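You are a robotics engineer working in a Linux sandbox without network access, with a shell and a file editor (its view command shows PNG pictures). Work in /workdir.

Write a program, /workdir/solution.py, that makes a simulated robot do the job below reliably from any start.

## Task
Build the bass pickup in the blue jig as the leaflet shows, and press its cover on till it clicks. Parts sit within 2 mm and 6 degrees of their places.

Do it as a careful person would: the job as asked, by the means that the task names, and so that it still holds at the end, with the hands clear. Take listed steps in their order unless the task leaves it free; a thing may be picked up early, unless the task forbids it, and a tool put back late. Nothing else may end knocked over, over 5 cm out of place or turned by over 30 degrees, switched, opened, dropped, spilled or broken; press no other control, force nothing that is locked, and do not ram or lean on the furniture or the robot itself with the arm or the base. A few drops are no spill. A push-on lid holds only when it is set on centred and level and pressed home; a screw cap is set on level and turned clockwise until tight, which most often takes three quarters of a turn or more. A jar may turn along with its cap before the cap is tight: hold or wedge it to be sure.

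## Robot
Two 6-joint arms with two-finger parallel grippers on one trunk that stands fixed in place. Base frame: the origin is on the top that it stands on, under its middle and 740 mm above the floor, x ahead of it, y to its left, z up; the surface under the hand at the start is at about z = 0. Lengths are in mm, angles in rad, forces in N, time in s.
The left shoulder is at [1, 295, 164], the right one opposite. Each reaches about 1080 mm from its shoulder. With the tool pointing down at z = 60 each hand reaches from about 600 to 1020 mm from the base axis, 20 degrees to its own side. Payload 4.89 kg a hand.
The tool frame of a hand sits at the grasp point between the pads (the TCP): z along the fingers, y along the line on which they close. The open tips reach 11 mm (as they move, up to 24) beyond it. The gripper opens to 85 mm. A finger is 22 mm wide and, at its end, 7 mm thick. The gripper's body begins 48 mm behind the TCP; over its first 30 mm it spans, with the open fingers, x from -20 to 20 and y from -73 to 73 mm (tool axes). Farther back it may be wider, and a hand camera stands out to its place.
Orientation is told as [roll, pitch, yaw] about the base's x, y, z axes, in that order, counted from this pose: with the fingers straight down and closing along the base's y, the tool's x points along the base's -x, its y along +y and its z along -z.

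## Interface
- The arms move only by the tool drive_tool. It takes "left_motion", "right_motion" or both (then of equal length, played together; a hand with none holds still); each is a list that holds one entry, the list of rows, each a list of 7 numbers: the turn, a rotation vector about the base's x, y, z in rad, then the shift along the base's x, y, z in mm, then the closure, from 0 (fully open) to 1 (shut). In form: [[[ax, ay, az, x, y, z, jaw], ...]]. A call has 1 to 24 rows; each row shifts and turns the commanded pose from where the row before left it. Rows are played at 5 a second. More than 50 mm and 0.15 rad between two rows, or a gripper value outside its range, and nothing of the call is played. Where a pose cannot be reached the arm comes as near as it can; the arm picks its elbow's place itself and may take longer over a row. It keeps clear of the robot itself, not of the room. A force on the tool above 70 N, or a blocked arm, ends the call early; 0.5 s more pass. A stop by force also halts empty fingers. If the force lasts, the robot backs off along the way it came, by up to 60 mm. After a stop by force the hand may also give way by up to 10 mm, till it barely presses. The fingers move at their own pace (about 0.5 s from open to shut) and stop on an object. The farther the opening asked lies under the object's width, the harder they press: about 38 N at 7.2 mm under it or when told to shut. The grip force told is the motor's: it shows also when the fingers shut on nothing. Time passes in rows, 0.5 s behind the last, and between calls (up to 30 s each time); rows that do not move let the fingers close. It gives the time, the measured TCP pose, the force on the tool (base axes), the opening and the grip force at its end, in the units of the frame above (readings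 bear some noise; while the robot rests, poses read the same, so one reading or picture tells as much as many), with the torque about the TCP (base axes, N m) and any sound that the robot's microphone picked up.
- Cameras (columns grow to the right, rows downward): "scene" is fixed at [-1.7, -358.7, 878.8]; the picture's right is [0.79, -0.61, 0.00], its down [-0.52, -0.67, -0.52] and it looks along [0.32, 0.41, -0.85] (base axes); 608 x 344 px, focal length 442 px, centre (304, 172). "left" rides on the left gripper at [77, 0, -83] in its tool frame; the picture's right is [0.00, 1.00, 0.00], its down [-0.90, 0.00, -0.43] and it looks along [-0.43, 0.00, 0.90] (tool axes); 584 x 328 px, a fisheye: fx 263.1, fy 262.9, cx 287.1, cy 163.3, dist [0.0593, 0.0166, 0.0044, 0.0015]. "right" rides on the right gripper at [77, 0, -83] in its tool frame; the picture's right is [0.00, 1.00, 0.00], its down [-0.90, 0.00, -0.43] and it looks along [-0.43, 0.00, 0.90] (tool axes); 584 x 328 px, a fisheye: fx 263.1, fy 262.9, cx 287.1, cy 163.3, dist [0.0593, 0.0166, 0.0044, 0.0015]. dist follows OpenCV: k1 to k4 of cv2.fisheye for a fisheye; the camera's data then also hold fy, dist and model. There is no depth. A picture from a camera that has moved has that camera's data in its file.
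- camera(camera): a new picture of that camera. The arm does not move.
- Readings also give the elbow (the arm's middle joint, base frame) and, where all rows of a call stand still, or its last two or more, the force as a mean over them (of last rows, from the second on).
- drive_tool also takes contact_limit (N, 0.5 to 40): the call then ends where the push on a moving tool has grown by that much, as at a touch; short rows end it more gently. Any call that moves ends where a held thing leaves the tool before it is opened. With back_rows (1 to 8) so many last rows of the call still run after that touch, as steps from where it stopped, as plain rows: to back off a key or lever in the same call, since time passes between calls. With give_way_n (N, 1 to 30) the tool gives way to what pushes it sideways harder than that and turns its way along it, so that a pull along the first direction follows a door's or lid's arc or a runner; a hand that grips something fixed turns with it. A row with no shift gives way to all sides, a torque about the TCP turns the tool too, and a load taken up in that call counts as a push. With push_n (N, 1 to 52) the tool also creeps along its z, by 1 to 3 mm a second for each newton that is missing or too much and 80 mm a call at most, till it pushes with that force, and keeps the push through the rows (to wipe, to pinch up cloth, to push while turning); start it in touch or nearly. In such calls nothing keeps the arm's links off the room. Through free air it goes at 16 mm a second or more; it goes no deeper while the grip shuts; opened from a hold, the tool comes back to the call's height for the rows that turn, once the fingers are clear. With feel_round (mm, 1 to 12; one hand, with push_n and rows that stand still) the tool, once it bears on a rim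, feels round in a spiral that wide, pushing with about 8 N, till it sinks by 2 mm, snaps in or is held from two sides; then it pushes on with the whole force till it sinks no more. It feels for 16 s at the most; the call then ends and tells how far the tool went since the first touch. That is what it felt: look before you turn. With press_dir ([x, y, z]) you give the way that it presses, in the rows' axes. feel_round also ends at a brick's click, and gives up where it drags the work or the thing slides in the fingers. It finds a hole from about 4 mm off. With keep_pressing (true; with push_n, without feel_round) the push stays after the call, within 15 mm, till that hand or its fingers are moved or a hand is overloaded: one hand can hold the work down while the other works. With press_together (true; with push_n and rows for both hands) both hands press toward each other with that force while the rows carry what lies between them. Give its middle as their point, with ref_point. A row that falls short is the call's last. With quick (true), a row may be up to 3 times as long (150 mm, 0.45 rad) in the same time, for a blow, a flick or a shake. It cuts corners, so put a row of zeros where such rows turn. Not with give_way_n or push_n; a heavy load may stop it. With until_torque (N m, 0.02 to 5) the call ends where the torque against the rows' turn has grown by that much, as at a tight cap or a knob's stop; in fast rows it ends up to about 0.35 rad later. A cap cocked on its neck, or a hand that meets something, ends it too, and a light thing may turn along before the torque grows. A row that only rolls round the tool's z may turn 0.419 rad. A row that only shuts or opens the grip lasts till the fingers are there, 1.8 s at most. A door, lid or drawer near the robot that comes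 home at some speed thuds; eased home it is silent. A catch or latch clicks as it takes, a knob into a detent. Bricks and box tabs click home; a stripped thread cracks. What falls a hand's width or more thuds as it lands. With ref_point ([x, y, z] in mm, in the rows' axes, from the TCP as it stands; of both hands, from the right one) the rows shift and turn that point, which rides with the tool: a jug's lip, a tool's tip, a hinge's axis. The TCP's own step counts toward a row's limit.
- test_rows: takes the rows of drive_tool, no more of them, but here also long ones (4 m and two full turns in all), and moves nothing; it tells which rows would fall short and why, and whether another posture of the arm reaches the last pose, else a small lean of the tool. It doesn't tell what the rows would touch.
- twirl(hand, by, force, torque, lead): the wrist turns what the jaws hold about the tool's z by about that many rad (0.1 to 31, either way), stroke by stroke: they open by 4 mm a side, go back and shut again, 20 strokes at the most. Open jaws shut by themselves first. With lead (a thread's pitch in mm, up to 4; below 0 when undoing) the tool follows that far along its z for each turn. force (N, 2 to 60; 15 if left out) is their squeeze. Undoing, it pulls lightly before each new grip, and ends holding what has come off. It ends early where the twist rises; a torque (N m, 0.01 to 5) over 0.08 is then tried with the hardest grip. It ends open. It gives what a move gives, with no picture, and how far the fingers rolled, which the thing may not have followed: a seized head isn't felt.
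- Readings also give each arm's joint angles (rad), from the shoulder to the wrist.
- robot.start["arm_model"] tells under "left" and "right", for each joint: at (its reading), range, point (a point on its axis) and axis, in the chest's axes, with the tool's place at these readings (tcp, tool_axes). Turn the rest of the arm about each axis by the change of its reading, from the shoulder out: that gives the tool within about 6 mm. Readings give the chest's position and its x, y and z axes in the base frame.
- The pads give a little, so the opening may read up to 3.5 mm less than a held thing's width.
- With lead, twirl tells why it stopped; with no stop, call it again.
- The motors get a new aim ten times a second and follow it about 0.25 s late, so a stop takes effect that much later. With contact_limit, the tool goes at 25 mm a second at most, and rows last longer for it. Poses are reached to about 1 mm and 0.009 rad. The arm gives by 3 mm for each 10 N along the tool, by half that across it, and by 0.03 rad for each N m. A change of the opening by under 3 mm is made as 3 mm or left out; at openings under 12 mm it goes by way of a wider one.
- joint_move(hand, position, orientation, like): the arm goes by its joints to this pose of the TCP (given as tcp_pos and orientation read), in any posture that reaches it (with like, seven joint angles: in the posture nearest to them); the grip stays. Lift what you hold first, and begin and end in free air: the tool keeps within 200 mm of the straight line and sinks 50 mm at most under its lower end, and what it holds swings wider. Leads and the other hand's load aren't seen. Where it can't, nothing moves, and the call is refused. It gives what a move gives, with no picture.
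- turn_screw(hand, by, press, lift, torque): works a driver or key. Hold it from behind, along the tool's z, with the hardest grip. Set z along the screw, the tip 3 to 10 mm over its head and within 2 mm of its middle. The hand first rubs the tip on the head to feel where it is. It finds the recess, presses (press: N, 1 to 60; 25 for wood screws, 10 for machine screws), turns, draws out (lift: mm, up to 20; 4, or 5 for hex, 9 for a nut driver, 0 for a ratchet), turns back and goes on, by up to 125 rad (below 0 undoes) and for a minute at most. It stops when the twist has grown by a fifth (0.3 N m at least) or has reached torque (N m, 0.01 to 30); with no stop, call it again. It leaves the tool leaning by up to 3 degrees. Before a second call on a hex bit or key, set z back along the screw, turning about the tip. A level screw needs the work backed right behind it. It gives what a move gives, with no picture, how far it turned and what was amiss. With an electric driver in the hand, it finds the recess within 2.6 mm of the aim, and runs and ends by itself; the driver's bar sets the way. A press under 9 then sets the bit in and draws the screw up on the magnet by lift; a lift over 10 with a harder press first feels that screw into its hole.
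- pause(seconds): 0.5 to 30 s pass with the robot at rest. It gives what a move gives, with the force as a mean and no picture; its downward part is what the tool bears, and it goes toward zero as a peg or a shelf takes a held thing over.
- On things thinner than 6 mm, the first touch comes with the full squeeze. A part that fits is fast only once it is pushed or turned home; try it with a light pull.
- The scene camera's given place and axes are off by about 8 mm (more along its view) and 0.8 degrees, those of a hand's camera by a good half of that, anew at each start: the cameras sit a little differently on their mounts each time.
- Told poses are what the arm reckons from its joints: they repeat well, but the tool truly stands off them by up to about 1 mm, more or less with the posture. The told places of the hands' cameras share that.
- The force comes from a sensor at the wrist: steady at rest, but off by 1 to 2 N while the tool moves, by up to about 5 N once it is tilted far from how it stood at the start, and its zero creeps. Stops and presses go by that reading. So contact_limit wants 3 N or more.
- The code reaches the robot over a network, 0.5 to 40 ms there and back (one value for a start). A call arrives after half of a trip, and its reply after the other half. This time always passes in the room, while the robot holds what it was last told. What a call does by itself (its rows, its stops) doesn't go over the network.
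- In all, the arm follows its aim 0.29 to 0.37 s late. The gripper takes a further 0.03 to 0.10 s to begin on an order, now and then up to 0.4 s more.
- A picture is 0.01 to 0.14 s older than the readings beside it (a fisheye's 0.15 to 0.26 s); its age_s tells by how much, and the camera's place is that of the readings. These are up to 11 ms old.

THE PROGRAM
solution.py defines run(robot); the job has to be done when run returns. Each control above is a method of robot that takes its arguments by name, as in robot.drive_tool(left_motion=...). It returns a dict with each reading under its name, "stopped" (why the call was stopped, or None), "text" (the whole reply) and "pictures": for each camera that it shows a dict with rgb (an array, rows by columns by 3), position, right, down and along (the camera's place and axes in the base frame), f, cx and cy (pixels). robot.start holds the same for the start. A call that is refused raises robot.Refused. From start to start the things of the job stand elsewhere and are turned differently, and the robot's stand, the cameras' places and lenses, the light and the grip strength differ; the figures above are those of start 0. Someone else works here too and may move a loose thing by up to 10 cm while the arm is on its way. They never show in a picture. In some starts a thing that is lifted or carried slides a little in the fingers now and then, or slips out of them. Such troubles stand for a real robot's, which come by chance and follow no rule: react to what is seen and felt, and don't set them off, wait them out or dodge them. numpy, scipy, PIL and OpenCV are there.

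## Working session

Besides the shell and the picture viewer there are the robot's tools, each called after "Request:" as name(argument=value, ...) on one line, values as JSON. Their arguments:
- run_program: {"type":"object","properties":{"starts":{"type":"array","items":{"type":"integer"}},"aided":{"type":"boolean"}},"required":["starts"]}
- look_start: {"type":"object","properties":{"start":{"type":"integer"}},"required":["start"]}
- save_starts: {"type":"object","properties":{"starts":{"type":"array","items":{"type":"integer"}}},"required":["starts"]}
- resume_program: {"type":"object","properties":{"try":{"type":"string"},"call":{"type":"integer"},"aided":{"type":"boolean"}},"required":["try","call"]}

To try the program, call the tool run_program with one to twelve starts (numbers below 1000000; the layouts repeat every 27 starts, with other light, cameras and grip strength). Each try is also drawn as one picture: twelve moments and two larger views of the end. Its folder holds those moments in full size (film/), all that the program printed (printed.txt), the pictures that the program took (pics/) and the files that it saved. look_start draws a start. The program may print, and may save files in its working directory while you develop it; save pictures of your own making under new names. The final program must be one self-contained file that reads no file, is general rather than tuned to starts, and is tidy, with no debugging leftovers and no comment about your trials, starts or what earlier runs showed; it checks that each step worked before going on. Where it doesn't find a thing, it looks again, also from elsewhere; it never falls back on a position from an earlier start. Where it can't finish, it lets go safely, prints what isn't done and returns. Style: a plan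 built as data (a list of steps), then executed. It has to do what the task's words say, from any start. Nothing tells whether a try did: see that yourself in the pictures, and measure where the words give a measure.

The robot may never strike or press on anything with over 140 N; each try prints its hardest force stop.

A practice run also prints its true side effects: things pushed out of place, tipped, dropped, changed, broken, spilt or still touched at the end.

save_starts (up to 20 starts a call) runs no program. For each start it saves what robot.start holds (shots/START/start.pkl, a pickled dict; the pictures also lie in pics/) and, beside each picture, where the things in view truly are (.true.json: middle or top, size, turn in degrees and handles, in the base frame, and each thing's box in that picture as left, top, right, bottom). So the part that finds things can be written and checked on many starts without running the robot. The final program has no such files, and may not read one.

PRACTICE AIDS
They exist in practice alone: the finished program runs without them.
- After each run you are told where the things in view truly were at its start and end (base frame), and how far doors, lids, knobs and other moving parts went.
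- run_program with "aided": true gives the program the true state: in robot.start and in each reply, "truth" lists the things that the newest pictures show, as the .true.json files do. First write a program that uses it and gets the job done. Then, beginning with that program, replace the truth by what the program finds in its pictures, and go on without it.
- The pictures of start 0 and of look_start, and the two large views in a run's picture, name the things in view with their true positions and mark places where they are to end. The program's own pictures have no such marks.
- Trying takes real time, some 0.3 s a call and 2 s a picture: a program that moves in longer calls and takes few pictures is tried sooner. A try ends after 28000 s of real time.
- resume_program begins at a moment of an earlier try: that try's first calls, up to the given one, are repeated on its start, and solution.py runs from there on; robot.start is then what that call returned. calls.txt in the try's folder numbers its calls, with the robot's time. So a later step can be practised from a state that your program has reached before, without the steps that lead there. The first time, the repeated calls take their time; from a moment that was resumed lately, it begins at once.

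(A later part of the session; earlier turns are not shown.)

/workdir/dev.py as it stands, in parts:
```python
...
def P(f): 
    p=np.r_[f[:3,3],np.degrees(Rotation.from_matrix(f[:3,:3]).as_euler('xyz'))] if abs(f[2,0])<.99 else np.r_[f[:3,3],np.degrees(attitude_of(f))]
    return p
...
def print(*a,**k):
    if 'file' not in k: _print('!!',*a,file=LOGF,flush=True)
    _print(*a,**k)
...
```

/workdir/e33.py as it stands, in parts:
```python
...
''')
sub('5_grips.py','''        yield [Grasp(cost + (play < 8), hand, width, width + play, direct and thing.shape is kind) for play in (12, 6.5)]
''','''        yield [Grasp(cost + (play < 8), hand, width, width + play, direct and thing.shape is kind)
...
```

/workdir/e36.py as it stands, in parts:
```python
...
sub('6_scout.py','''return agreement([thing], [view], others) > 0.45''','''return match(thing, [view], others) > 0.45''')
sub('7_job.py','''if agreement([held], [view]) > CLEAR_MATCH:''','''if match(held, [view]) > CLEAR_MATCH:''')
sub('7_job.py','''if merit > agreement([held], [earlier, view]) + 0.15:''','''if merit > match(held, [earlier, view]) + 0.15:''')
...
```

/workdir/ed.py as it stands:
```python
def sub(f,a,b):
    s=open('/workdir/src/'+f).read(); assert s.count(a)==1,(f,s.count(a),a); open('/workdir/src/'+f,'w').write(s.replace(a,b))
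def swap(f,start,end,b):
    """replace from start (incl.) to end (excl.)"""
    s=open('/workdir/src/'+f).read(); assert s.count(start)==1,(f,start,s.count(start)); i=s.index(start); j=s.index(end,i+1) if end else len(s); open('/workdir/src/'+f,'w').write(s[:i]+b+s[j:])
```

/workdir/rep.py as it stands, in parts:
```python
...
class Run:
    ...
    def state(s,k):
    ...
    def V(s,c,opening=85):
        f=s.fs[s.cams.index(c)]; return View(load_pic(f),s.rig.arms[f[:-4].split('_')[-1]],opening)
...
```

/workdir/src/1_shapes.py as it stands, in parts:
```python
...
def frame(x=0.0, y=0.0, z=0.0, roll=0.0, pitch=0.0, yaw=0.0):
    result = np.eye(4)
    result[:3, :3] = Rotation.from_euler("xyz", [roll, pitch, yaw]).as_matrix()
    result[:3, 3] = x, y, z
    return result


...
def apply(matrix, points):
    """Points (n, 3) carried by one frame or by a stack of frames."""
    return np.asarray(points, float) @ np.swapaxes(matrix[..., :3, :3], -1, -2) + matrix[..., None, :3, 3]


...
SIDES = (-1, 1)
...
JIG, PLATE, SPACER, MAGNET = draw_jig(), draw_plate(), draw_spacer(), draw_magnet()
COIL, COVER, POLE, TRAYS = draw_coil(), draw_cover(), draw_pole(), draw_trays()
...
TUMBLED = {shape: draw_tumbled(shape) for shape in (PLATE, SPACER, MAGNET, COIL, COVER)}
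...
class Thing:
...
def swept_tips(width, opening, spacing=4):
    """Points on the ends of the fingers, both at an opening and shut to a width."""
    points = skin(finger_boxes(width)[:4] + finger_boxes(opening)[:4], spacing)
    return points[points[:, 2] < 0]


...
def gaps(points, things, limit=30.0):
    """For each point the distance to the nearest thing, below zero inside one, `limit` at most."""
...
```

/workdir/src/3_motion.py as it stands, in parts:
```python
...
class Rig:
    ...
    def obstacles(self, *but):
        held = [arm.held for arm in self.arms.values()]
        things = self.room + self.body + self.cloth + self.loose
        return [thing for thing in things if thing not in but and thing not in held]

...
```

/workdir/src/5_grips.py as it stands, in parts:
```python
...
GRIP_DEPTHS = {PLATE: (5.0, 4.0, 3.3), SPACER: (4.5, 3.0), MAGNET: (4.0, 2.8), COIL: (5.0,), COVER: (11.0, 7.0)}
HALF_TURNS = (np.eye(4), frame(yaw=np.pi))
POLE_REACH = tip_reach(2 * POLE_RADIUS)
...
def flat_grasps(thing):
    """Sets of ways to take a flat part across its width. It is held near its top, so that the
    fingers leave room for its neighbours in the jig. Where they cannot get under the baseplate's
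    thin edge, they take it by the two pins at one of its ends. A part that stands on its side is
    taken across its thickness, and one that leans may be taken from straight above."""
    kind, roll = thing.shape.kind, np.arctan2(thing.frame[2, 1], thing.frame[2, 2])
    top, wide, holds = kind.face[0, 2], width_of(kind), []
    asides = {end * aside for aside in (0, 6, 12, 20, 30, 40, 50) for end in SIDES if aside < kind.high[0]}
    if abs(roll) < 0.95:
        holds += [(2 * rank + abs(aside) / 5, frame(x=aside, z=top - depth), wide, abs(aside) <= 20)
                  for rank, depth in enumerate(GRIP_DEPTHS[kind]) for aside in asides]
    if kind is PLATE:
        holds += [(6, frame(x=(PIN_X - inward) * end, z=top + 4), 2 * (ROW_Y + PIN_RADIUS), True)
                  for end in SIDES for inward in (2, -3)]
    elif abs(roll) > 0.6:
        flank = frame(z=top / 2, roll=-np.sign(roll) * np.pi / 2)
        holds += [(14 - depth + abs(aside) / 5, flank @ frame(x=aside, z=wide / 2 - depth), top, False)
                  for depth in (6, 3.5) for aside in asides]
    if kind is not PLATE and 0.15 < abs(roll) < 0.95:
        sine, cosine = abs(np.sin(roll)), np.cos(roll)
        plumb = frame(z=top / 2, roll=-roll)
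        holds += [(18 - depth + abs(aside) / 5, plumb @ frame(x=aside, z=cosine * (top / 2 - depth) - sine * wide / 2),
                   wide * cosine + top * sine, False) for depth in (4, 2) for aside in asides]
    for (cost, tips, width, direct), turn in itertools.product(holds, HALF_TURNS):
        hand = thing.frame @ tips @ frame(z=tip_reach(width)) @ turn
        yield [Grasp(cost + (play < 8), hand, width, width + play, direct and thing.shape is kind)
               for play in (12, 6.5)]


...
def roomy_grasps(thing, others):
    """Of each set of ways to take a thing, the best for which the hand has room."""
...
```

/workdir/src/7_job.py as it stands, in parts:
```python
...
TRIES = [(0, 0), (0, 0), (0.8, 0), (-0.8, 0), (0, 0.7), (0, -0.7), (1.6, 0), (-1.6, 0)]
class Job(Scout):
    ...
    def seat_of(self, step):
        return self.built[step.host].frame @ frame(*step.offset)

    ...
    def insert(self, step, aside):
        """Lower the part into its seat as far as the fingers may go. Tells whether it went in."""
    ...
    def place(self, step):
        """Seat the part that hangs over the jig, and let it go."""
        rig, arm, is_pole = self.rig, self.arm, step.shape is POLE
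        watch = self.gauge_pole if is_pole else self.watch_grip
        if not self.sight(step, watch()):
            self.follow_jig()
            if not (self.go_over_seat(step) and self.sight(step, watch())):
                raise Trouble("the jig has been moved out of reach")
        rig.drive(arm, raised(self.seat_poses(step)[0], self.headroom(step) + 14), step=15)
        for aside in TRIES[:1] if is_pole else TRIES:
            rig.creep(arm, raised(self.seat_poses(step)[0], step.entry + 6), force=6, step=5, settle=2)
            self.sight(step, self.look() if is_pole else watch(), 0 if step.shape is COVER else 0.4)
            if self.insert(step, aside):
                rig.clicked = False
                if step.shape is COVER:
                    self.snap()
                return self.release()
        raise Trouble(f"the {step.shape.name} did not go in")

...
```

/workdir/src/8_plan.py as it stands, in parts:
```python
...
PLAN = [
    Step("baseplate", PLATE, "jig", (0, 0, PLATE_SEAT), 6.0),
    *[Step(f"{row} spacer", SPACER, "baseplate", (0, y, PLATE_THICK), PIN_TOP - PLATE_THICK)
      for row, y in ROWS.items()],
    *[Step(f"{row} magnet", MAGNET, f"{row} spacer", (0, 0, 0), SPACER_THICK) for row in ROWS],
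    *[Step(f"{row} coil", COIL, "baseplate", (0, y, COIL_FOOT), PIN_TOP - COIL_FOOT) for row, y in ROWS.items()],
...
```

```bash
cd /workdir && awk '/== 4 near magnet/,/seek magnet/' runs/034_start253/log.txt | cut -c1-190; grep 'DROP' runs/034_start253/log.txt; awk '/== 2 near spacer/,/== 3/' runs/034_start253/log.txt | grep -v '   #' | cut -c1-200; grep -n "def creep" -A45 src/3_motion.py; grep -n "def drive" -A50 src/3_motion.py
```

```text
== 4 near magnet after call 202 t=293.9 cpu=41
   #204 r n7 d [-25.08 206.1  -20.25]  -> [214.6 339.5  86.7] [   0   -3 1564] F [-0.7 -0.1 -0.5] w 24.3  
 grasp right at [214.83 340.08  14.53  -0.13  -0.19  89.86] cost 0.7 [214.76 339.99  41.03  -0.13  -0.19  89.86] 12.0 24.0 True
 confirm #205 magnet True [214.86 339.09  14.61  -0.13  -0.25  90.05] 1.0
   #206 r n3 d [  0.22  -0.83 -29.13]  -> [215.2 339.   57.4] [   0   -3 1574] F [-0.8  0.5  0.5] w 0.0  
   #207 r n5 d [-0.08  0.01 -9.09] co=5 -> [215.1 338.5  48. ] [   0   -3 1574] F [-0.8  0.6  0. ] w 0.0  
   #208 r n15 d [-0.05  0.16 -5.47] co=3 -> [214.9 338.9  45.1] [   0   -3 1574] F [-0.5  0.6  0.2] w 0.0 STOP 
   #209 r n3 d [-0.06  0.01 12.01]  -> [214.8 338.7  57.1] [   0   -3 1574] F [-0.2  0.5 -0.4] w 0.0  
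 feel_top -0.01
   #210 r n1 d [0. 0. 0.]  -> [214.6 338.7  57.1] [  -9   -9 1574] F [-0.2  0.1 -0.4] w 24.0  
   #211 r n3 d [ 0.12  0.14 -9.  ] co=5 -> [215.3 339.2  48.1] [   0   -3 1574] F [-1.   0.4 -0.2] w 24.0  
   #212 r n6 d [-0.11 -0.05 -7.  ] co=4.0 -> [215.3 339.2  40.9] [   0   -3 1574] F [-0.7  0.3 -0.3] w 24.0  
   #213 r n1 d [0. 0. 0.]  -> [215.4 339.2  40.9] [   0   -3 1565] F [-0.4  0.5  0.2] w 12.0  
   #214 r n3 d [0. 0. 8.]  -> [215.2 339.1  49. ] [   0   -3 1565] F [-0.6  0.2 -0.8] w 12.0  
   #215 r n3 d [ 0.  0. 32.]  -> [215.  339.3  81.1] [   0   -3 1565] F [-0.8  0.7 -1.2] w 12.0  
   #217 r n8 d [  44.82 -190.35   15.7 ]  -> [260.3 149.   96.5] [  -5    2 2207] F [-0.9  0.9 -1.4] w 12.0  
 sight #218 grip [ -0.66   0.14 -26.03  -0.    -0.42   0.01] ag 0.79 jig [249.4  140.74  -0.18   0.    -0.   126.37] 0.76 off seat [-0.42 -0.59 40.71 -0.32 -0.33 -0.05]
   #219 r n1 d [-0.48  0.51 -7.92]  -> [259.7 150.   88.9] [  -5    2 2207] F [-0.6  0.7 -1. ] w 12.0  
   #220 r n7 d [ -0.04  -0.19 -20.25] co=6 -> [259.9 150.1  69.4] [  -3   10 2206] F [-0.5  0.3 -0.9] w 12.0  
 sight #221 grip [ -0.72   0.16 -26.08  -0.    -0.41  -0.05] ag 0.9 jig [249.58 140.7   -0.16   0.01  -0.   126.21] 0.83 off seat [ 0.39 -0.64 13.08 -0.24  0.18  0.02]
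   #222 r n3 d [ 0.2  -0.16 -2.19] co=10 -> [260.  149.8  66.7] [  -3   10 2206] F [-0.4  0.3 -1.1] w 12.0  
   #223 r n5 d [-0.04 -0.11 -1.53] co=4.0 -> [259.9 149.8  65.4] [   5    9 2206] F [-0.8  0.5 -1. ] w 12.0  
   #224 r n13 d [-0.01 -0.11 -4.59] co=5 -> [260.2 150.1  62.3] [   4    0 2208] F [-0.1  0.   0.3] w 12.0 STOP 
 insert False (0, 0) err [ 0.34 -0.67  6.19] [ 0.21 -0.41  0.14] lowest 6.0
   #225 r n4 d [-0.   -0.04  6.3 ] co=6 -> [260.1 149.9  68.7] [   4    2 2208] F [-0.8  0.2 -1.2] w 12.0  
   #227 r n4 d [ 9.  9. 18.]  -> [269.  159.5  86.6] [   4    2 2208] F [-0.9  0.1 -1.1] w 12.0  
 sight #228 grip [ -0.64   0.14 -25.8    0.    -1.25  -0.06] ag 0.85 jig [249.4  140.52  -0.06   0.     0.02 126.27] 0.84 off seat [  2.75 -13.44  30.77   0.25  -1.2   -0.06]
   #229 r n18 d [ -9.48  -9.28 -20.21] co=10 -> [259.2 149.9  67. ] [  -2   21 2206] F [-1.1  0.1 -0.8] w 12.0  
   #230 r n5 d [ 0.08 -0.1  -1.68] co=4.0 -> [259.4 149.8  65.6] [  -2   19 2206] F [-0.9  0.4 -0.5] w 12.0  
   #231 r n13 d [ 0.02 -0.07 -4.71] co=5 -> [259.5 150.2  62. ] [  -2   14 2208] F [-0.6 -0.7  3.2] w 12.0  
 insert False (0, 0) err [ 0.49 -0.39  6.09] [-0.11 -0.46  0.03] lowest 6.5
   #232 r n4 d [0. 0. 8.] co=6 -> [259.2 149.9  68.4] [  -2   19 2206] F [-0.5  0.5 -0.9] w 12.0  
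   #234 r n4 d [ 9.  9. 18.]  -> [268.8 158.7  86.3] [   3   17 2208] F [-1.1  0.4 -0.7] w 12.0  
 sight #235 grip [ -0.62   0.12 -25.28   0.01  -2.25  -0.09] ag 0.89 jig [249.31 140.57   0.01   0.     0.03 126.39] 0.79 off seat [  1.64 -12.9   31.09   0.22  -1.28  -0.2 ]
   #236 r n18 d [ -9.9   -7.94 -20.43] co=10 -> [258.5 151.   65.5] [   7   35 2215] F [-0.4  0.5 -0.8] w 12.0  
   #237 r n4 d [ 0.03 -0.08 -1.37] co=4.0 -> [258.2 151.3  64.3] [  -2   45 2215] F [-0.9  0.6 -0.7] w 12.0  
   #238 r n13 d [ 0.12 -0.17 -4.46] co=5 -> [258.5 151.2  61.2] [   0   37 2208] F [-1.  -0.2  4.3] w 12.0  
 insert True (0.8, 0) err [ 1.23 -0.18  5.76] [ 0.01 -0.15 -0.14] lowest 7.0
   #239 r n1 d [0. 0. 1.]  -> [258.5 151.2  61.3] [   0   37 2208] F [-0.8  0.3  2.2] w 12.0  
   #240 r n2 d [0. 0. 0.]  -> [258.5 151.2  61. ] [   0   37 2208] F [-1.   0.7  2.1] w 20.4  
   #241 r n4 d [-0.28  0.38 11.99]  -> [257.8 151.7  72.5] [   0   37 2208] F [-0.6  0.6 -1. ] w 20.4  
   #242 r n1 d [ 0.  0. 18.]  -> [257.8 151.9  89.9] [   0   37 2208] F [-0.8  0.3 -0.9] w 20.4  
   #243 r n3 d [ 1.9  -2.74  0.  ]  -> [260.2 149.1  90. ] [   4    2 2208] F [-0.4  0.5 -0.4] w 0.0  
   #244 r n5 d [ -0.07  -0.11 -19.66] co=5 -> [260.4 149.2  70.6] [   2    2 2208] F [-0.3  0.  -0.2] w 0.0  
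   #245 r n11 d [  0.     0.   -13.97] co=10 -> [260.5 149.3  64.5] [   2    2 2208] F [-0.6  0.3  0.8] w 0.0 STOP 
   #246 r n24 d [ 1.25 -0.72  0.  ] pu=4 -> [261.1 148.1  64.4] [   3   -2 2208] F [-2.7  1.1  4.4] w 0.0  
   #247 r n7 d [ 0.    0.   -7.69] co=10 -> [261.1 148.2  64.5] [   1    2 2208] F [-0.9  1.2  0.6] w 0.0 STOP 
   #248 r n24 d [-2.64 -1.22  0.  ] pu=4 -> [259.3 148.5  64.3] [   0   -4 2206] F [0.4 3.4 3.7] w 0.0  
   #249 r n7 d [ 0.    0.   -7.59] co=10 -> [259.4 148.4  64.3] [  -2   -5 2206] F [0.3 1.2 0.3] w 0.0 STOP 
   #250 r n3 d [ 0.  0. 26.]  -> [258.8 146.9  90.4] [  -2    4 2206] F [-0.3  0.3 -0.9] w 0.0  
 tamp False 3.59
!! near magnet: the magnet is not in its seat
   #251 r n3 d [ 0.  0. 25.]  -> [258.8 146.8 115.1] [  -2    4 2206] F [-0.4  0.3 -0.7] w 0.0  
   #252 r n3 d [0.91 1.08 0.  ]  -> [259.3 148.5 114.9] [  -2    4 2215] F [-0.8  0.2 -0.6] w 0.0  
   #253 r n10 d [  0.2    0.07 -44.44] co=5 -> [259.4 148.5  70.3] [  -2    4 2215] F [-0.4  0.3  0. ] w 0.0  
   #254 r n11 d [  0.     0.   -13.88] co=10 -> [259.6 148.9  64.5] [  -2    4 2215] F [0.5 0.5 1.2] w 0.0 STOP 
   #255 r n24 d [ 1.25 -0.72  0.  ] pu=4 -> [260.7 147.2  64.3] [   5   -2 2215] F [-1.8  1.   2.6] w 0.0  
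   #256 r n7 d [ 0.    0.   -7.59] co=10 -> [260.8 147.3  64.3] [   3    0 2215] F [-0.5  0.9  1.3] w 0.0 STOP 
   #257 r n24 d [-2.64 -1.22  0.  ] pu=4 -> [259.5 148.   64.4] [   0   -5 2213] F [0.3 3.5 3.2] w 0.0  
   #258 r n7 d [ 0.    0.   -7.69] co=10 -> [259.  146.9  64.2] [  -2   -7 2213] F [-0.2  0.6  0.4] w 0.0 STOP 
   #259 r n3 d [ 0.  0. 26.]  -> [258.7 146.8  90.2] [   0    0 2213] F [-0.4  0.6 -1.1] w 0.0  
 tamp False 3.49
   #261 r n20 d [23.98  2.26 29.64]  -> [281.9 148.9 119.2] [  3 257   0] F [ 0.5  0.5 -1.8] w 85.2  
   #264 r n14 d [-3.5  89.18  0.19]  -> [278.5 237.  118.7] [   0  248 1566] F [-0.6  0.3  0.3] w 85.2  
   #267 r n24 d [   0.32 -177.29    0.34]  -> [278.7  60.5 118.8] [    2   251 -1573] F [-0.2  0.2 -0.3] w 85.2  
   #268 r n1 d [0. 0. 0.]  -> [278.6  60.5 118.9] [    2   251 -1571] F [ 0.1  0.3 -0.1] w 85.2  
 seek magnet missing 0 tumbled [255.45 150.7   32.7   -4.28  -4.7  126.43] 0.79
DROP {} SHIFT {2: 14.0, 5: 9.0, 17: 9.0, 15: 7.0} ASIDE {5: (-36.0, 0)}
== 2 near spacer after call 121 t=184.8 cpu=37
 grasp right at [340.88 340.1   14.21  -0.05  -0.03  89.97] cost 0.7 [340.85 340.09  40.43  -0.05  -0.03  89.97] 24.0 36.0 True
 confirm #124 spacer True [340.9  340.19  14.13  -0.05   0.03  89.95] 0.86
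 INJECT shift 14.0
!! near spacer: the spacer is 13 mm out of place in the fingers
 set_down [354.68 174.78  55.7    0.07   0.59 134.91]
 grasp right at [364.18 165.     0.     0.     0.   134.99] cost 2.0 [364.18 165.    26.22   0.     0.   134.99] 24.0 36.0 True
 confirm #146 spacer True [364.8  164.91  -0.19  -0.     0.15 134.9 ] 0.91
 sight #155 grip [  0.35   0.14 -26.79  -0.01  -0.09   0.  ] ag 0.96 jig [249.65 140.59  -0.13   0.01  -0.   126.45] 0.83 off seat [ 0.49  0.28 40.61 -0.14  0.28 -0.02]
 sight #158 grip [  0.33   0.07 -26.77   0.    -0.03   0.05] ag 0.89 jig [249.7  140.63  -0.18   0.01   0.02 126.23] 0.9 off seat [ 0.13 -0.23 24.63 -0.21 -0.15  0.22]
 insert True (0, 0) err [-0.18  0.13  3.81] [ 0.1  -0.05  0.14] lowest 5.0
 tamp True -0.02
 seat #171 True [-0.32 -0.4  -0.    0.   -0.   -0.07] 0.92
== 3 far magnet after call 171 t=251.2 cpu=39
169:    def creep(self, arm, *goals, force=4.0, step=1.5, settle=1):
170-        """Go slowly from goal to goal. Tells whether the hand met no such force."""
171-        return self.drive(arm, *goals, step=step, contact_limit=force, settle=settle)
172-
173-    def set_opening(self, arm, opening):
174-        self.drive(arm, arm.aim, opening=opening)
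175-
176-    def look(self, arm):
177-        """Take a picture. Where the camera is told to ride on the hand is averaged over all of them."""
178-        picture = self.robot.camera(camera=arm.name)["pictures"][arm.name]
179-        arm.pictures += 1
180-        change = step_between(frame(*self.pose(arm)) @ arm.camera, camera_frame(picture))
181-        arm.camera = arm.camera @ nudge(change / arm.pictures)
182-        return View(picture, arm, self.width(arm))
183-
184-    def clearance(self, points, poses, things):
185-        return gaps(np.vstack([apply(frame(*pose), points) for pose in poses]), things).min()
186-
187-    def reaches(self, arm, pose):
188-        """Whether the joints allow a pose with the forearm and wrist clear of the room."""
189-        angles = arm.solve(pose)
190-        return angles is not None and gaps(arm.links(angles), self.room, 80.0).min() > 68
191-
192-    def short_rows(self, arm, poses):
193-        """The rows of a way that the robot itself finds out of reach, counted back from the last."""
194-        rows = rows_through([arm.aim] + list(poses), arm.opening)
195-        try:
196-            text = self.robot.test_rows(**{arm.name + "_motion": [rows]})["text"]
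197-        except self.robot.Refused:
198-            return [len(rows)]
199-        listed = re.search(r"short: row ([\d, ]+)", text)
200-        if listed:
201-            return [len(rows) - int(row) for row in re.findall(r"\d+", listed[1])]
202-        return [len(rows)] if "short" in text else []
203-
204-    def route(self, arm, goal, opening, then=()):
205-        """A free way to a goal: up, across (if need be by the middle of the bench) and down."""
206-        points, things = arm.skin(max(opening, self.width(arm))), self.obstacles()
207-        if not all(self.reaches(arm, pose) for pose in (goal, *then)):
208-            return None
209-        middle = (arm.aim + goal) / 2
210-        hub = np.r_[self.bench.position[0] + 10, middle[1], 0, 0, 0, middle[5]]
211-        for height, vias in itertools.product((0, 95, 130, 170, WORK_HIGH), ([], [hub])):
212-            ends = [np.r_[pose[:2], max(pose[2], height), pose[3:]] for pose in (arm.aim, goal)]
213-            level = ends[:1] + [raised(via, (ends[0][2] + ends[1][2]) / 2) for via in vias] + ends[1:]
214-            across = [pose for a, b in zip(level, level[1:]) for pose in between(a, b, 25, 0.2)]
138:    def drive(self, arm, *goals, step=45.0, turn=0.14, opening=None, settle=0, **options):
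139-        """Go straight from goal to goal. Tells whether the way was gone to its end."""
140-        arm.opening = arm.opening if opening is None else float(np.clip(opening, 0, JAW_SPAN))
141-        arm.parked = False
142-        poses = [arm.aim]
143-        for goal in goals:
144-            poses += between(poses[-1], np.array(goal, float), step, turn)
145-        poses += [poses[-1]] * settle
146-        while len(poses) > 1:
147-            part, poses = poses[:25], poses[24:]
148-            self.reading = self.robot.drive_tool(**{arm.name + "_motion": [rows_through(part, arm.opening)]},
149-                                                 **options)
150-            self.clicked |= bool(re.search("heard:.*(snap|click)", self.reading["text"]))
151-            reached, stopped = self.pose(arm, part[len(part) // 2]), self.reading["stopped"] or ""
152-            if arm.held:
153-                arm.held.frame = frame(*reached) @ arm.grip
154-                if "left the tool" in stopped or self.width(arm) < arm.opening + 2:
155-                    arm.aim, name, arm.held = reached, arm.held.shape.name, None
156-                    raise Trouble(f"the {name} slipped out of the fingers")
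157-            if "row's line" in stopped:
158-                dense = np.vstack([np.linspace(a, b, 200) for a, b in zip(part, part[1:])])
159-                arm.aim = dense[norm((dense - reached) * [1, 1, 1, 50, 50, 50], axis=1).argmin()]
160-                return False
161-            if stopped or "out of reach" in self.reading["text"] or "push_n" in options:
162-                arm.aim = reached
163-                return False
164-            arm.aim = part[-1].copy()
165-            if norm(self.force(arm)) < 2:
166-                arm.aim += 0.3 * (reached - part[-1])
167-        return True
168-
169-    def creep(self, arm, *goals, force=4.0, step=1.5, settle=1):
170-        """Go slowly from goal to goal. Tells whether the hand met no such force."""
171-        return self.drive(arm, *goals, step=step, contact_limit=force, settle=settle)
172-
173-    def set_opening(self, arm, opening):
174-        self.drive(arm, arm.aim, opening=opening)
175-
176-    def look(self, arm):
177-        """Take a picture. Where the camera is told to ride on the hand is averaged over all of them."""
178-        picture = self.robot.camera(camera=arm.name)["pictures"][arm.name]
179-        arm.pictures += 1
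180-        change = step_between(frame(*self.pose(arm)) @ arm.camera, camera_frame(picture))
181-        arm.camera = arm.camera @ nudge(change / arm.pictures)
182-        return View(picture, arm, self.width(arm))
183-
184-    def clearance(self, points, poses, things):
185-        return gaps(np.vstack([apply(frame(*pose), points) for pose in poses]), things).min()
186-
187-    def reaches(self, arm, pose):
188-        """Whether the joints allow a pose with the forearm and wrist clear of the room."""
```

```bash
cd /workdir && python - <<'E'
import glob,re,collections,numpy as np
ENT={'baseplate':6,'spacer':18.7,'magnet':6.5,'coil':12.2,'cover':6.8}
R=collections.defaultdict(list)
for f in sorted(glob.glob('runs/0[23]*/log.txt')):
    step=None; L=open(f).read().splitlines()
    for i,l in enumerate(L):
        if l.startswith('== '): step=re.sub(r'(far|near) ','',' '.join(l.split(' after')[0].split()[2:]))
        if l.startswith(' insert') and step in ENT:
            ok=l.split()[1]=='True'; err=[float(x) for x in l.split('err [')[1].split(']')[0].split()]; low=float(l.split()[-1])
            F=[float(x) for x in L[i-1].split('F [')[1].split(']')[0].split()] if 'F [' in L[i-1] else [0,0,0]
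            t=next((m for m in L[i+1:i+40] if m.startswith((' tamp',' insert','==','!!'))),'')
            rub=any('pu=4' in m for m in L[i+1:i+1+L[i+1:].index(t)]) if t else False
            R[step].append((ok,err[2],low,F[2],'STOP' in L[i-1],t[:22],rub,l.split('err')[0][12:],err[:2],f[5:17]))
for k,v in R.items():
    print(k,len(v),'refused',sum(not r[0] for r in v))
for r in R['magnet']:
    if not r[0] or r[1]>5.2 or r[3]>2 or r[6]: print(r)
print()
for r in R['baseplate']:
    if not r[0] or r[1]>4.7 or r[6]: print(r)
E
```

```text
spacer 127 refused 5
baseplate 64 refused 0
magnet 124 refused 15
coil 119 refused 0
cover 48 refused 0
(False, 5.54, 6.0, 4.0, False, ' insert True (0, 0) er', False, 'e (0, 0) ', [-0.44, -0.17], '028_start111')
(True, 5.57, 6.5, 3.5, False, ' tamp True [0.1]', False, ' (0, 0) ', [0.42, -0.19], '028_start111')
(False, 5.46, 5.5, 1.9, False, ' insert True (0, 0) er', False, 'e (0, 0) ', [-0.38, 0.11], '028_start154')
(True, 5.14, 5.5, 2.1, False, ' tamp True [0.75]', False, ' (0, 0) ', [0.29, 0.41], '028_start154')
(False, 6.31, 6.5, 1.7, False, ' insert True (0, 0) er', False, 'e (0, 0) ', [-0.28, 0.26], '028_start155')
(True, 5.95, 6.5, -0.3, True, ' tamp True [0.2]', False, ' (0, 0) ', [0.45, -0.69], '028_start155')
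(True, 4.54, 6.0, 2.3, False, ' tamp True [-0.5]', False, ' (0, 0) ', [-0.27, 0.02], '029_start163')
(True, 5.16, 5.5, 2.4, False, ' tamp True [0.31]', False, ' (0, 0) ', [0.43, -0.28], '029_start170')
(True, 4.64, 5.5, 2.1, False, ' tamp True [0.05]', False, ' (0, 0) ', [0.24, 0.53], '029_start180')
(True, 5.15, 5.5, 2.1, False, ' tamp True [0.69]', False, ' (0, 0) ', [-0.01, 0.62], '029_start184')
(True, 4.91, 5.5, 2.3, False, ' tamp True [0.15]', False, ' (0, 0) ', [-0.11, -0.52], '031_start197')
(True, 4.9, 5.5, 2.6, False, ' tamp True [0.19]', False, ' (0, 0) ', [-0.07, -0.11], '031_start205')
(False, 5.27, 5.0, 4.1, False, ' insert False (0, 0) e', False, 'e (0, 0) ', [-0.4, 0.15], '031_start209')
(False, 5.36, 5.0, 3.7, False, ' insert True (0.8, 0) ', False, 'e (0, 0) ', [0.18, 0.18], '031_start209')
(True, 5.48, 6.0, 3.7, False, ' tamp True [4.24 4.24 ', True, ' (0.8, 0) ', [1.2, -0.0], '031_start209')
(True, 4.65, 5.5, 2.7, False, ' tamp True 0.13', False, ' (0, 0) ', [-0.2, 0.26], '032_start234')
(True, 4.95, 6.0, 3.8, False, ' tamp True 0.25', False, ' (0, 0) ', [-0.29, -0.24], '034_start245')
(False, 6.19, 6.0, 0.3, True, ' insert False (0, 0) e', False, 'e (0, 0) ', [0.34, -0.67], '034_start253')
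(False, 6.09, 6.5, 3.2, False, ' insert True (0.8, 0) ', False, 'e (0, 0) ', [0.49, -0.39], '034_start253')
(True, 5.76, 7.0, 4.3, False, ' tamp False 3.59', True, ' (0.8, 0) ', [1.23, -0.18], '034_start253')
(False, 8.69, 9.5, 0.8, True, ' insert False (0, 0) e', False, 'e (0, 0) ', [-0.27, 0.42], '034_start256')
(False, 8.83, 9.5, 1.2, True, ' insert False (0.8, 0)', False, 'e (0, 0) ', [-0.35, 0.1], '034_start256')
(False, 8.81, 9.5, 1.1, True, ' insert False (-0.8, 0', False, 'e (0.8, 0) ', [1.24, 0.15], '034_start256')
(False, 9.05, 9.5, 1.4, True, ' insert False (0, 0.7)', False, 'e (-0.8, 0) ', [-1.04, 0.12], '034_start256')
(False, 8.77, 9.5, 1.3, True, ' insert False (0, -0.7', False, 'e (0, 0.7) ', [0.44, 0.66], '034_start256')
(False, 8.83, 9.5, 0.8, True, ' insert False (1.6, 0)', False, 'e (0, -0.7) ', [-0.25, -1.23], '034_start256')
(False, 9.2, 9.5, 0.2, True, ' insert False (-1.6, 0', False, 'e (1.6, 0) ', [1.55, -0.04], '034_start256')
(False, 8.82, 9.5, 1.2, True, '!! far magnet: the mag', False, 'e (-1.6, 0) ', [-1.42, -0.53], '034_start256')
(True, 4.64, 5.0, 2.7, False, ' tamp True 0.11', False, ' (0, 0) ', [-0.25, 0.24], '034_start256')

(True, -1.01, 0.0, 0.8, False, ' tamp True [ 3.54 -0.0', True, ' (0, 0) ', [-0.0, 0.4], '028_start154')
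(True, 0.14, 0.0, 0.9, True, ' tamp True [ 3.4  3.  ', True, ' (0, 0) ', [0.39, 0.34], '028_start155')
(True, 1.86, 0.0, 4.8, False, ' tamp True [ 3.65  3.6', True, ' (0, 0) ', [-0.92, 0.68], '029_start173')
(True, -0.53, 0.0, 0.5, True, ' tamp False [2.66 2.66', True, ' (0, 0) ', [-0.32, -0.19], '029_start180')
(True, -0.2, 0.0, 0.0, False, ' tamp True [3.4 0. ]', True, ' (0, 0) ', [0.28, -0.7], '031_start197')
(True, -0.23, 0.0, 0.3, True, ' tamp False [2.8 2.6 2', True, ' (0, 0) ', [0.32, -0.29], '031_start207')
(True, 1.71, 0.0, 5.6, False, ' tamp True -0.46', True, ' (0, 0) ', [-0.17, -0.19], '034_start263')
(True, -0.11, 0.0, 1.1, False, ' tamp True -1.12', True, ' (0, 0) ', [0.19, -0.14], '034_start267')
```

```bash
cd /workdir && for s in 028_start111 028_start154 028_start155 031_start209; do echo == $s; awk '/== [34] .* magnet/,/== 5/' runs/$s/log.txt | grep -E 'sight|insert|tamp|==' | grep -B3 -A6 'insert False' | sed 's/jig \[[^]]*\]//' | cut -c1-170; done; grep -n "def force" -A8 src/3_motion.py; grep -n "torque" src/*.py | head
```

```text
== 028_start111
== 4 near magnet after call 190 t=278.2 cpu=42
 sight #208 grip [ -2.75   0.12 -25.92   0.02   0.51  -0.01] ag 0.92  0.76 off seat [-10.35  -8.83  58.58   0.27   0.52  -0.18]
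 sight #211 grip [ -3.05   0.06 -25.97   0.03   0.54   0.04] ag 0.84  0.79 off seat [-0.12  0.06 12.7   0.09 -0.16 -0.17]
 insert False (0, 0) err [-0.44 -0.17  5.54] [-0.19 -0.15  0.41] lowest 6.0
 sight #218 grip [ -1.61   0.09 -25.53   0.02   0.05   0.06] ag 0.93  0.73 off seat [-6.44 -9.3  30.28 -0.18 -0.41  0.3 ]
 insert True (0, 0) err [ 0.42 -0.19  5.57] [ 0.03  0.04 -0.16] lowest 6.5
 tamp True [0.1]
== 5 far coil after call 231 t=338.1 cpu=44
== 028_start154
== 4 near magnet after call 276 t=398.1 cpu=55
 sight #294 grip [ -0.51   0.3  -26.66  -0.01   1.38  -0.07] ag 0.71  0.82 off seat [-9.53  9.49 58.9  -0.12  1.4  -0.15]
 sight #297 grip [ -0.45   0.15 -26.62   0.     1.38  -0.05] ag 0.72  0.57 off seat [-0.42 -0.35 11.7   0.09  0.22  0.36]
 insert False (0, 0) err [-0.38  0.11  5.46] [-0.12 -0.31 -0.17] lowest 5.5
 sight #302 grip [ -0.48   0.15 -26.7    0.     1.47  -0.04] ag 0.66  0.76 off seat [-0.5  -0.11 12.19 -0.26 -0.28 -0.27]
 insert True (0, 0) err [0.29 0.41 5.14] [0.11 0.29 0.23] lowest 5.5
 tamp True [0.75]
== 5 far coil after call 314 t=447.3 cpu=57
== 028_start155
== 4 near magnet after call 209 t=310.4 cpu=38
 sight #254 grip [ -1.94  -0.27 -25.41  -0.     1.32   0.1 ] ag 0.76  0.84 off seat [11.62 -0.84 60.22 -0.1   1.39  0.45]
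 sight #257 grip [ -1.9   -0.1  -25.37  -0.02   1.27   0.  ] ag 0.68  0.82 off seat [-0.14  0.07 12.95 -0.21 -0.1  -0.21]
 insert False (0, 0) err [-0.28  0.26  6.31] [-0.14 -0.12 -0.17] lowest 6.5
 sight #262 grip [ -1.92  -0.08 -25.42  -0.02   1.32   0.01] ag 0.71  0.85 off seat [-0.29  0.21 11.55  0.33 -0.02  0.24]
 insert True (0, 0) err [ 0.45 -0.69  5.95] [ 0.26 -0.07  0.18] lowest 6.5
 tamp True [0.2]
== 5 far coil after call 274 t=397.8 cpu=42
== 031_start209
== 4 near magnet after call 239 t=360.0 cpu=51
 sight #257 grip [ -2.06  -0.01 -26.78   0.02   0.56  -0.01] ag 0.8  0.84 off seat [10.8  -1.27 58.69  0.01  0.58  0.44]
 sight #260 grip [ -2.2    0.06 -26.74   0.02   0.51  -0.06] ag 0.86  0.9 off seat [-0.1   0.16 12.78 -0.18  0.05 -0.09]
 insert False (0, 0) err [-0.4   0.15  5.27] [-0.22 -0.21 -0.02] lowest 5.0
 sight #266 grip [ -2.27   0.08 -26.72   0.01   0.48  -0.05] ag 0.71  0.84 off seat [ 0.01  0.   12.67 -0.17  0.01 -0.15]
 insert False (0, 0) err [0.18 0.18 5.36] [-0.16 -0.13 -0.08] lowest 5.0
 sight #273 grip [ -1.67   0.29 -26.41  -0.01  -1.78   0.03] ag 0.89  0.87 off seat [13.6  -0.14 30.67 -0.17 -2.18  0.01]
 insert True (0.8, 0) err [ 1.2  -0.    5.48] [ 0.17 -0.05 -0.03] lowest 6.0
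 tamp True [4.24 4.24 0.24]
== 5 far coil after call 290 t=439.6 cpu=54
132:    def force(self, arm):
133-        return np.array(self.reading[arm.name + "_contact_force"])
134-
135-    def width(self, arm):
136-        return self.reading[arm.name + "_width"]
137-
138-    def drive(self, arm, *goals, step=45.0, turn=0.14, opening=None, settle=0, **options):
139-        """Go straight from goal to goal. Tells whether the way was gone to its end."""
140-        arm.opening = arm.opening if opening is None else float(np.clip(opening, 0, JAW_SPAN))
```

```bash
cd /workdir && export OMP_NUM_THREADS=1 OPENBLAS_NUM_THREADS=1 && cat > e37.py <<'E'
from ed import *
sub('7_job.py','''        for aside in TRIES[:1] if is_pole else TRIES:
''','''        away = 0.0
        for aside in TRIES[:1] if is_pole else TRIES:
''')
sub('7_job.py','''            if self.insert(step, aside):
''','''            along, _, up, _ = (inv(self.seat_of(step)) @ arm.held.frame)[:, 0]
            if step.shape is MAGNET and abs(up) > 0.012:    # the rim of its slot has pushed one end up
                away -= 0.9 * np.sign(along * up)
                aside = (away, 0)
            if self.insert(step, aside):
''')
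sub('5_grips.py','''    asides = {end * aside for aside in (0, 6, 12, 20, 30, 40, 50) for end in SIDES if aside < kind.high[0]}
''','''    asides = [aside for aside in (0, 6, 12, 20, 30, 40, 50) if aside < kind.high[0]] + list(kind.high[0] + END_GRIPS)
    asides = {end * aside for aside in asides for end in SIDES}
''')
sub('5_grips.py','''HALF_TURNS = (''','''END_GRIPS = np.array([-2.0, 2.0, 5.0])      # how far beyond a part's end the fingers' middle may be
HALF_TURNS = (''')
E
python e37.py && cat > t93.py <<'E'
from rep import *
for d,k,shape,p in (('034_start243',2,SPACER,[294.95,144.97,30.97,0.1,-0.28,89.45]),('034_start243',2,SPACER,[296.68,142.93,30.6,0.07,0.3,90.1]),
   ('034_start245',6,COIL,[298.44,154.36,35.31,0.49,0.02,90.13]),('034_start253',4,TUMBLED[MAGNET],[255.45,150.7,32.7,-4.28,-4.7,126.43])):
    job=Run(d).state(k)
    t=Thing(shape,frame(*p[:3],*np.radians(p[3:])))
    others=job.rig.obstacles(t)
    G=roomy_grasps(t,others)
    print(d,P(inv(job.seat_of(PLAN[k]))@t.frame),[(round(g.cost,1),P(inv(t.frame)@g.hand)[:3].round(1).tolist(),g.opening) for g in sorted(G,key=lambda g:g.cost)[:4]])
    for g in list(flat_grasps(t)):
        g=g[1]; a=(inv(t.frame)@g.hand)[:3,3]
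        if abs(a[0])>38 and g.hand[:3,0]@t.frame[:3,0]>0 and not G: print('    ',a.round(1),round(gaps(apply(g.hand,swept_tips(g.width,g.opening)),others).min(),2))
E
python t93.py
```

```text
034_start243 [ -9.79  -2.11   1.1    0.1   -0.24 179.18] [(np.float64(15.4), [62.0, -0.0, 26.2], np.float64(36.0)), (np.float64(15.4), [62.0, -0.0, 26.2], np.float64(36.0)), (np.float64(16.1), [62.0, -0.0, 27.7], np.float64(36.0)), (np.float64(16.1), [62.0, -0.0, 27.7], np.float64(36.0))]
034_start243 [ -7.74  -0.39   0.73   0.07   0.34 179.83] [(np.float64(16.8), [62.0, 0.0, 27.7], np.float64(36.0)), (np.float64(16.8), [62.0, 0.0, 27.7], np.float64(36.0))]
034_start245 [ -17.99    0.15   -1.42    0.47    0.01 -179.92] [(np.float64(12.1), [55.0, -0.0, 31.9], np.float64(36.0)), (np.float64(12.1), [55.0, -0.0, 31.9], np.float64(36.0)), (np.float64(12.5), [59.0, 0.0, 31.9], np.float64(36.0)), (np.float64(12.5), [59.0, 0.0, 31.9], np.float64(36.0))]
034_start253 [ 4.41  2.37  2.97 -4.28 -4.7  -0.  ] []
     [40.   0.  26.5] -0.86
     [42.   0.  26.5] -0.08
     [46.   0.  26.5] 0.14
     [-49.    0.   26.5] -3.24
     [49.   0.  26.5] -0.06
     [-46.    0.   26.5] -3.23
     [-42.    0.   26.5] -3.2
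     [-40.    0.   26.5] -2.68
     [40.   0.  27.7] -0.95
     [42.   0.  27.7] 0.24
     [46.   0.  27.7] 0.24
     [-49.    0.   27.7] -2.66
     [49.   0.  27.7] -0.15
     [-46.    0.   27.7] -2.6
     [-42.    0.   27.7] -2.63
     [-40.    0.   27.7] -2.55
```

```bash
cd /workdir && export OMP_NUM_THREADS=1 OPENBLAS_NUM_THREADS=1 && python - <<'E'
from rep import *
ims=[]
for d in ('034_start243','034_start245','034_start253'):
    R=Run(d)
    for c in R.cams[-3:]:
        im=R.V(c).rgb.clip(0,255).astype(np.uint8).copy(); cv2.putText(im,d[-3:]+' '+str(c),(5,20),0,.7,(255,255,0),2); ims.append(im)
cv2.imwrite('v/three.png',np.vstack([np.hstack(ims[i:i+3]) for i in range(0,9,3)])[...,::-1])
E
```

```text
(no output)
```

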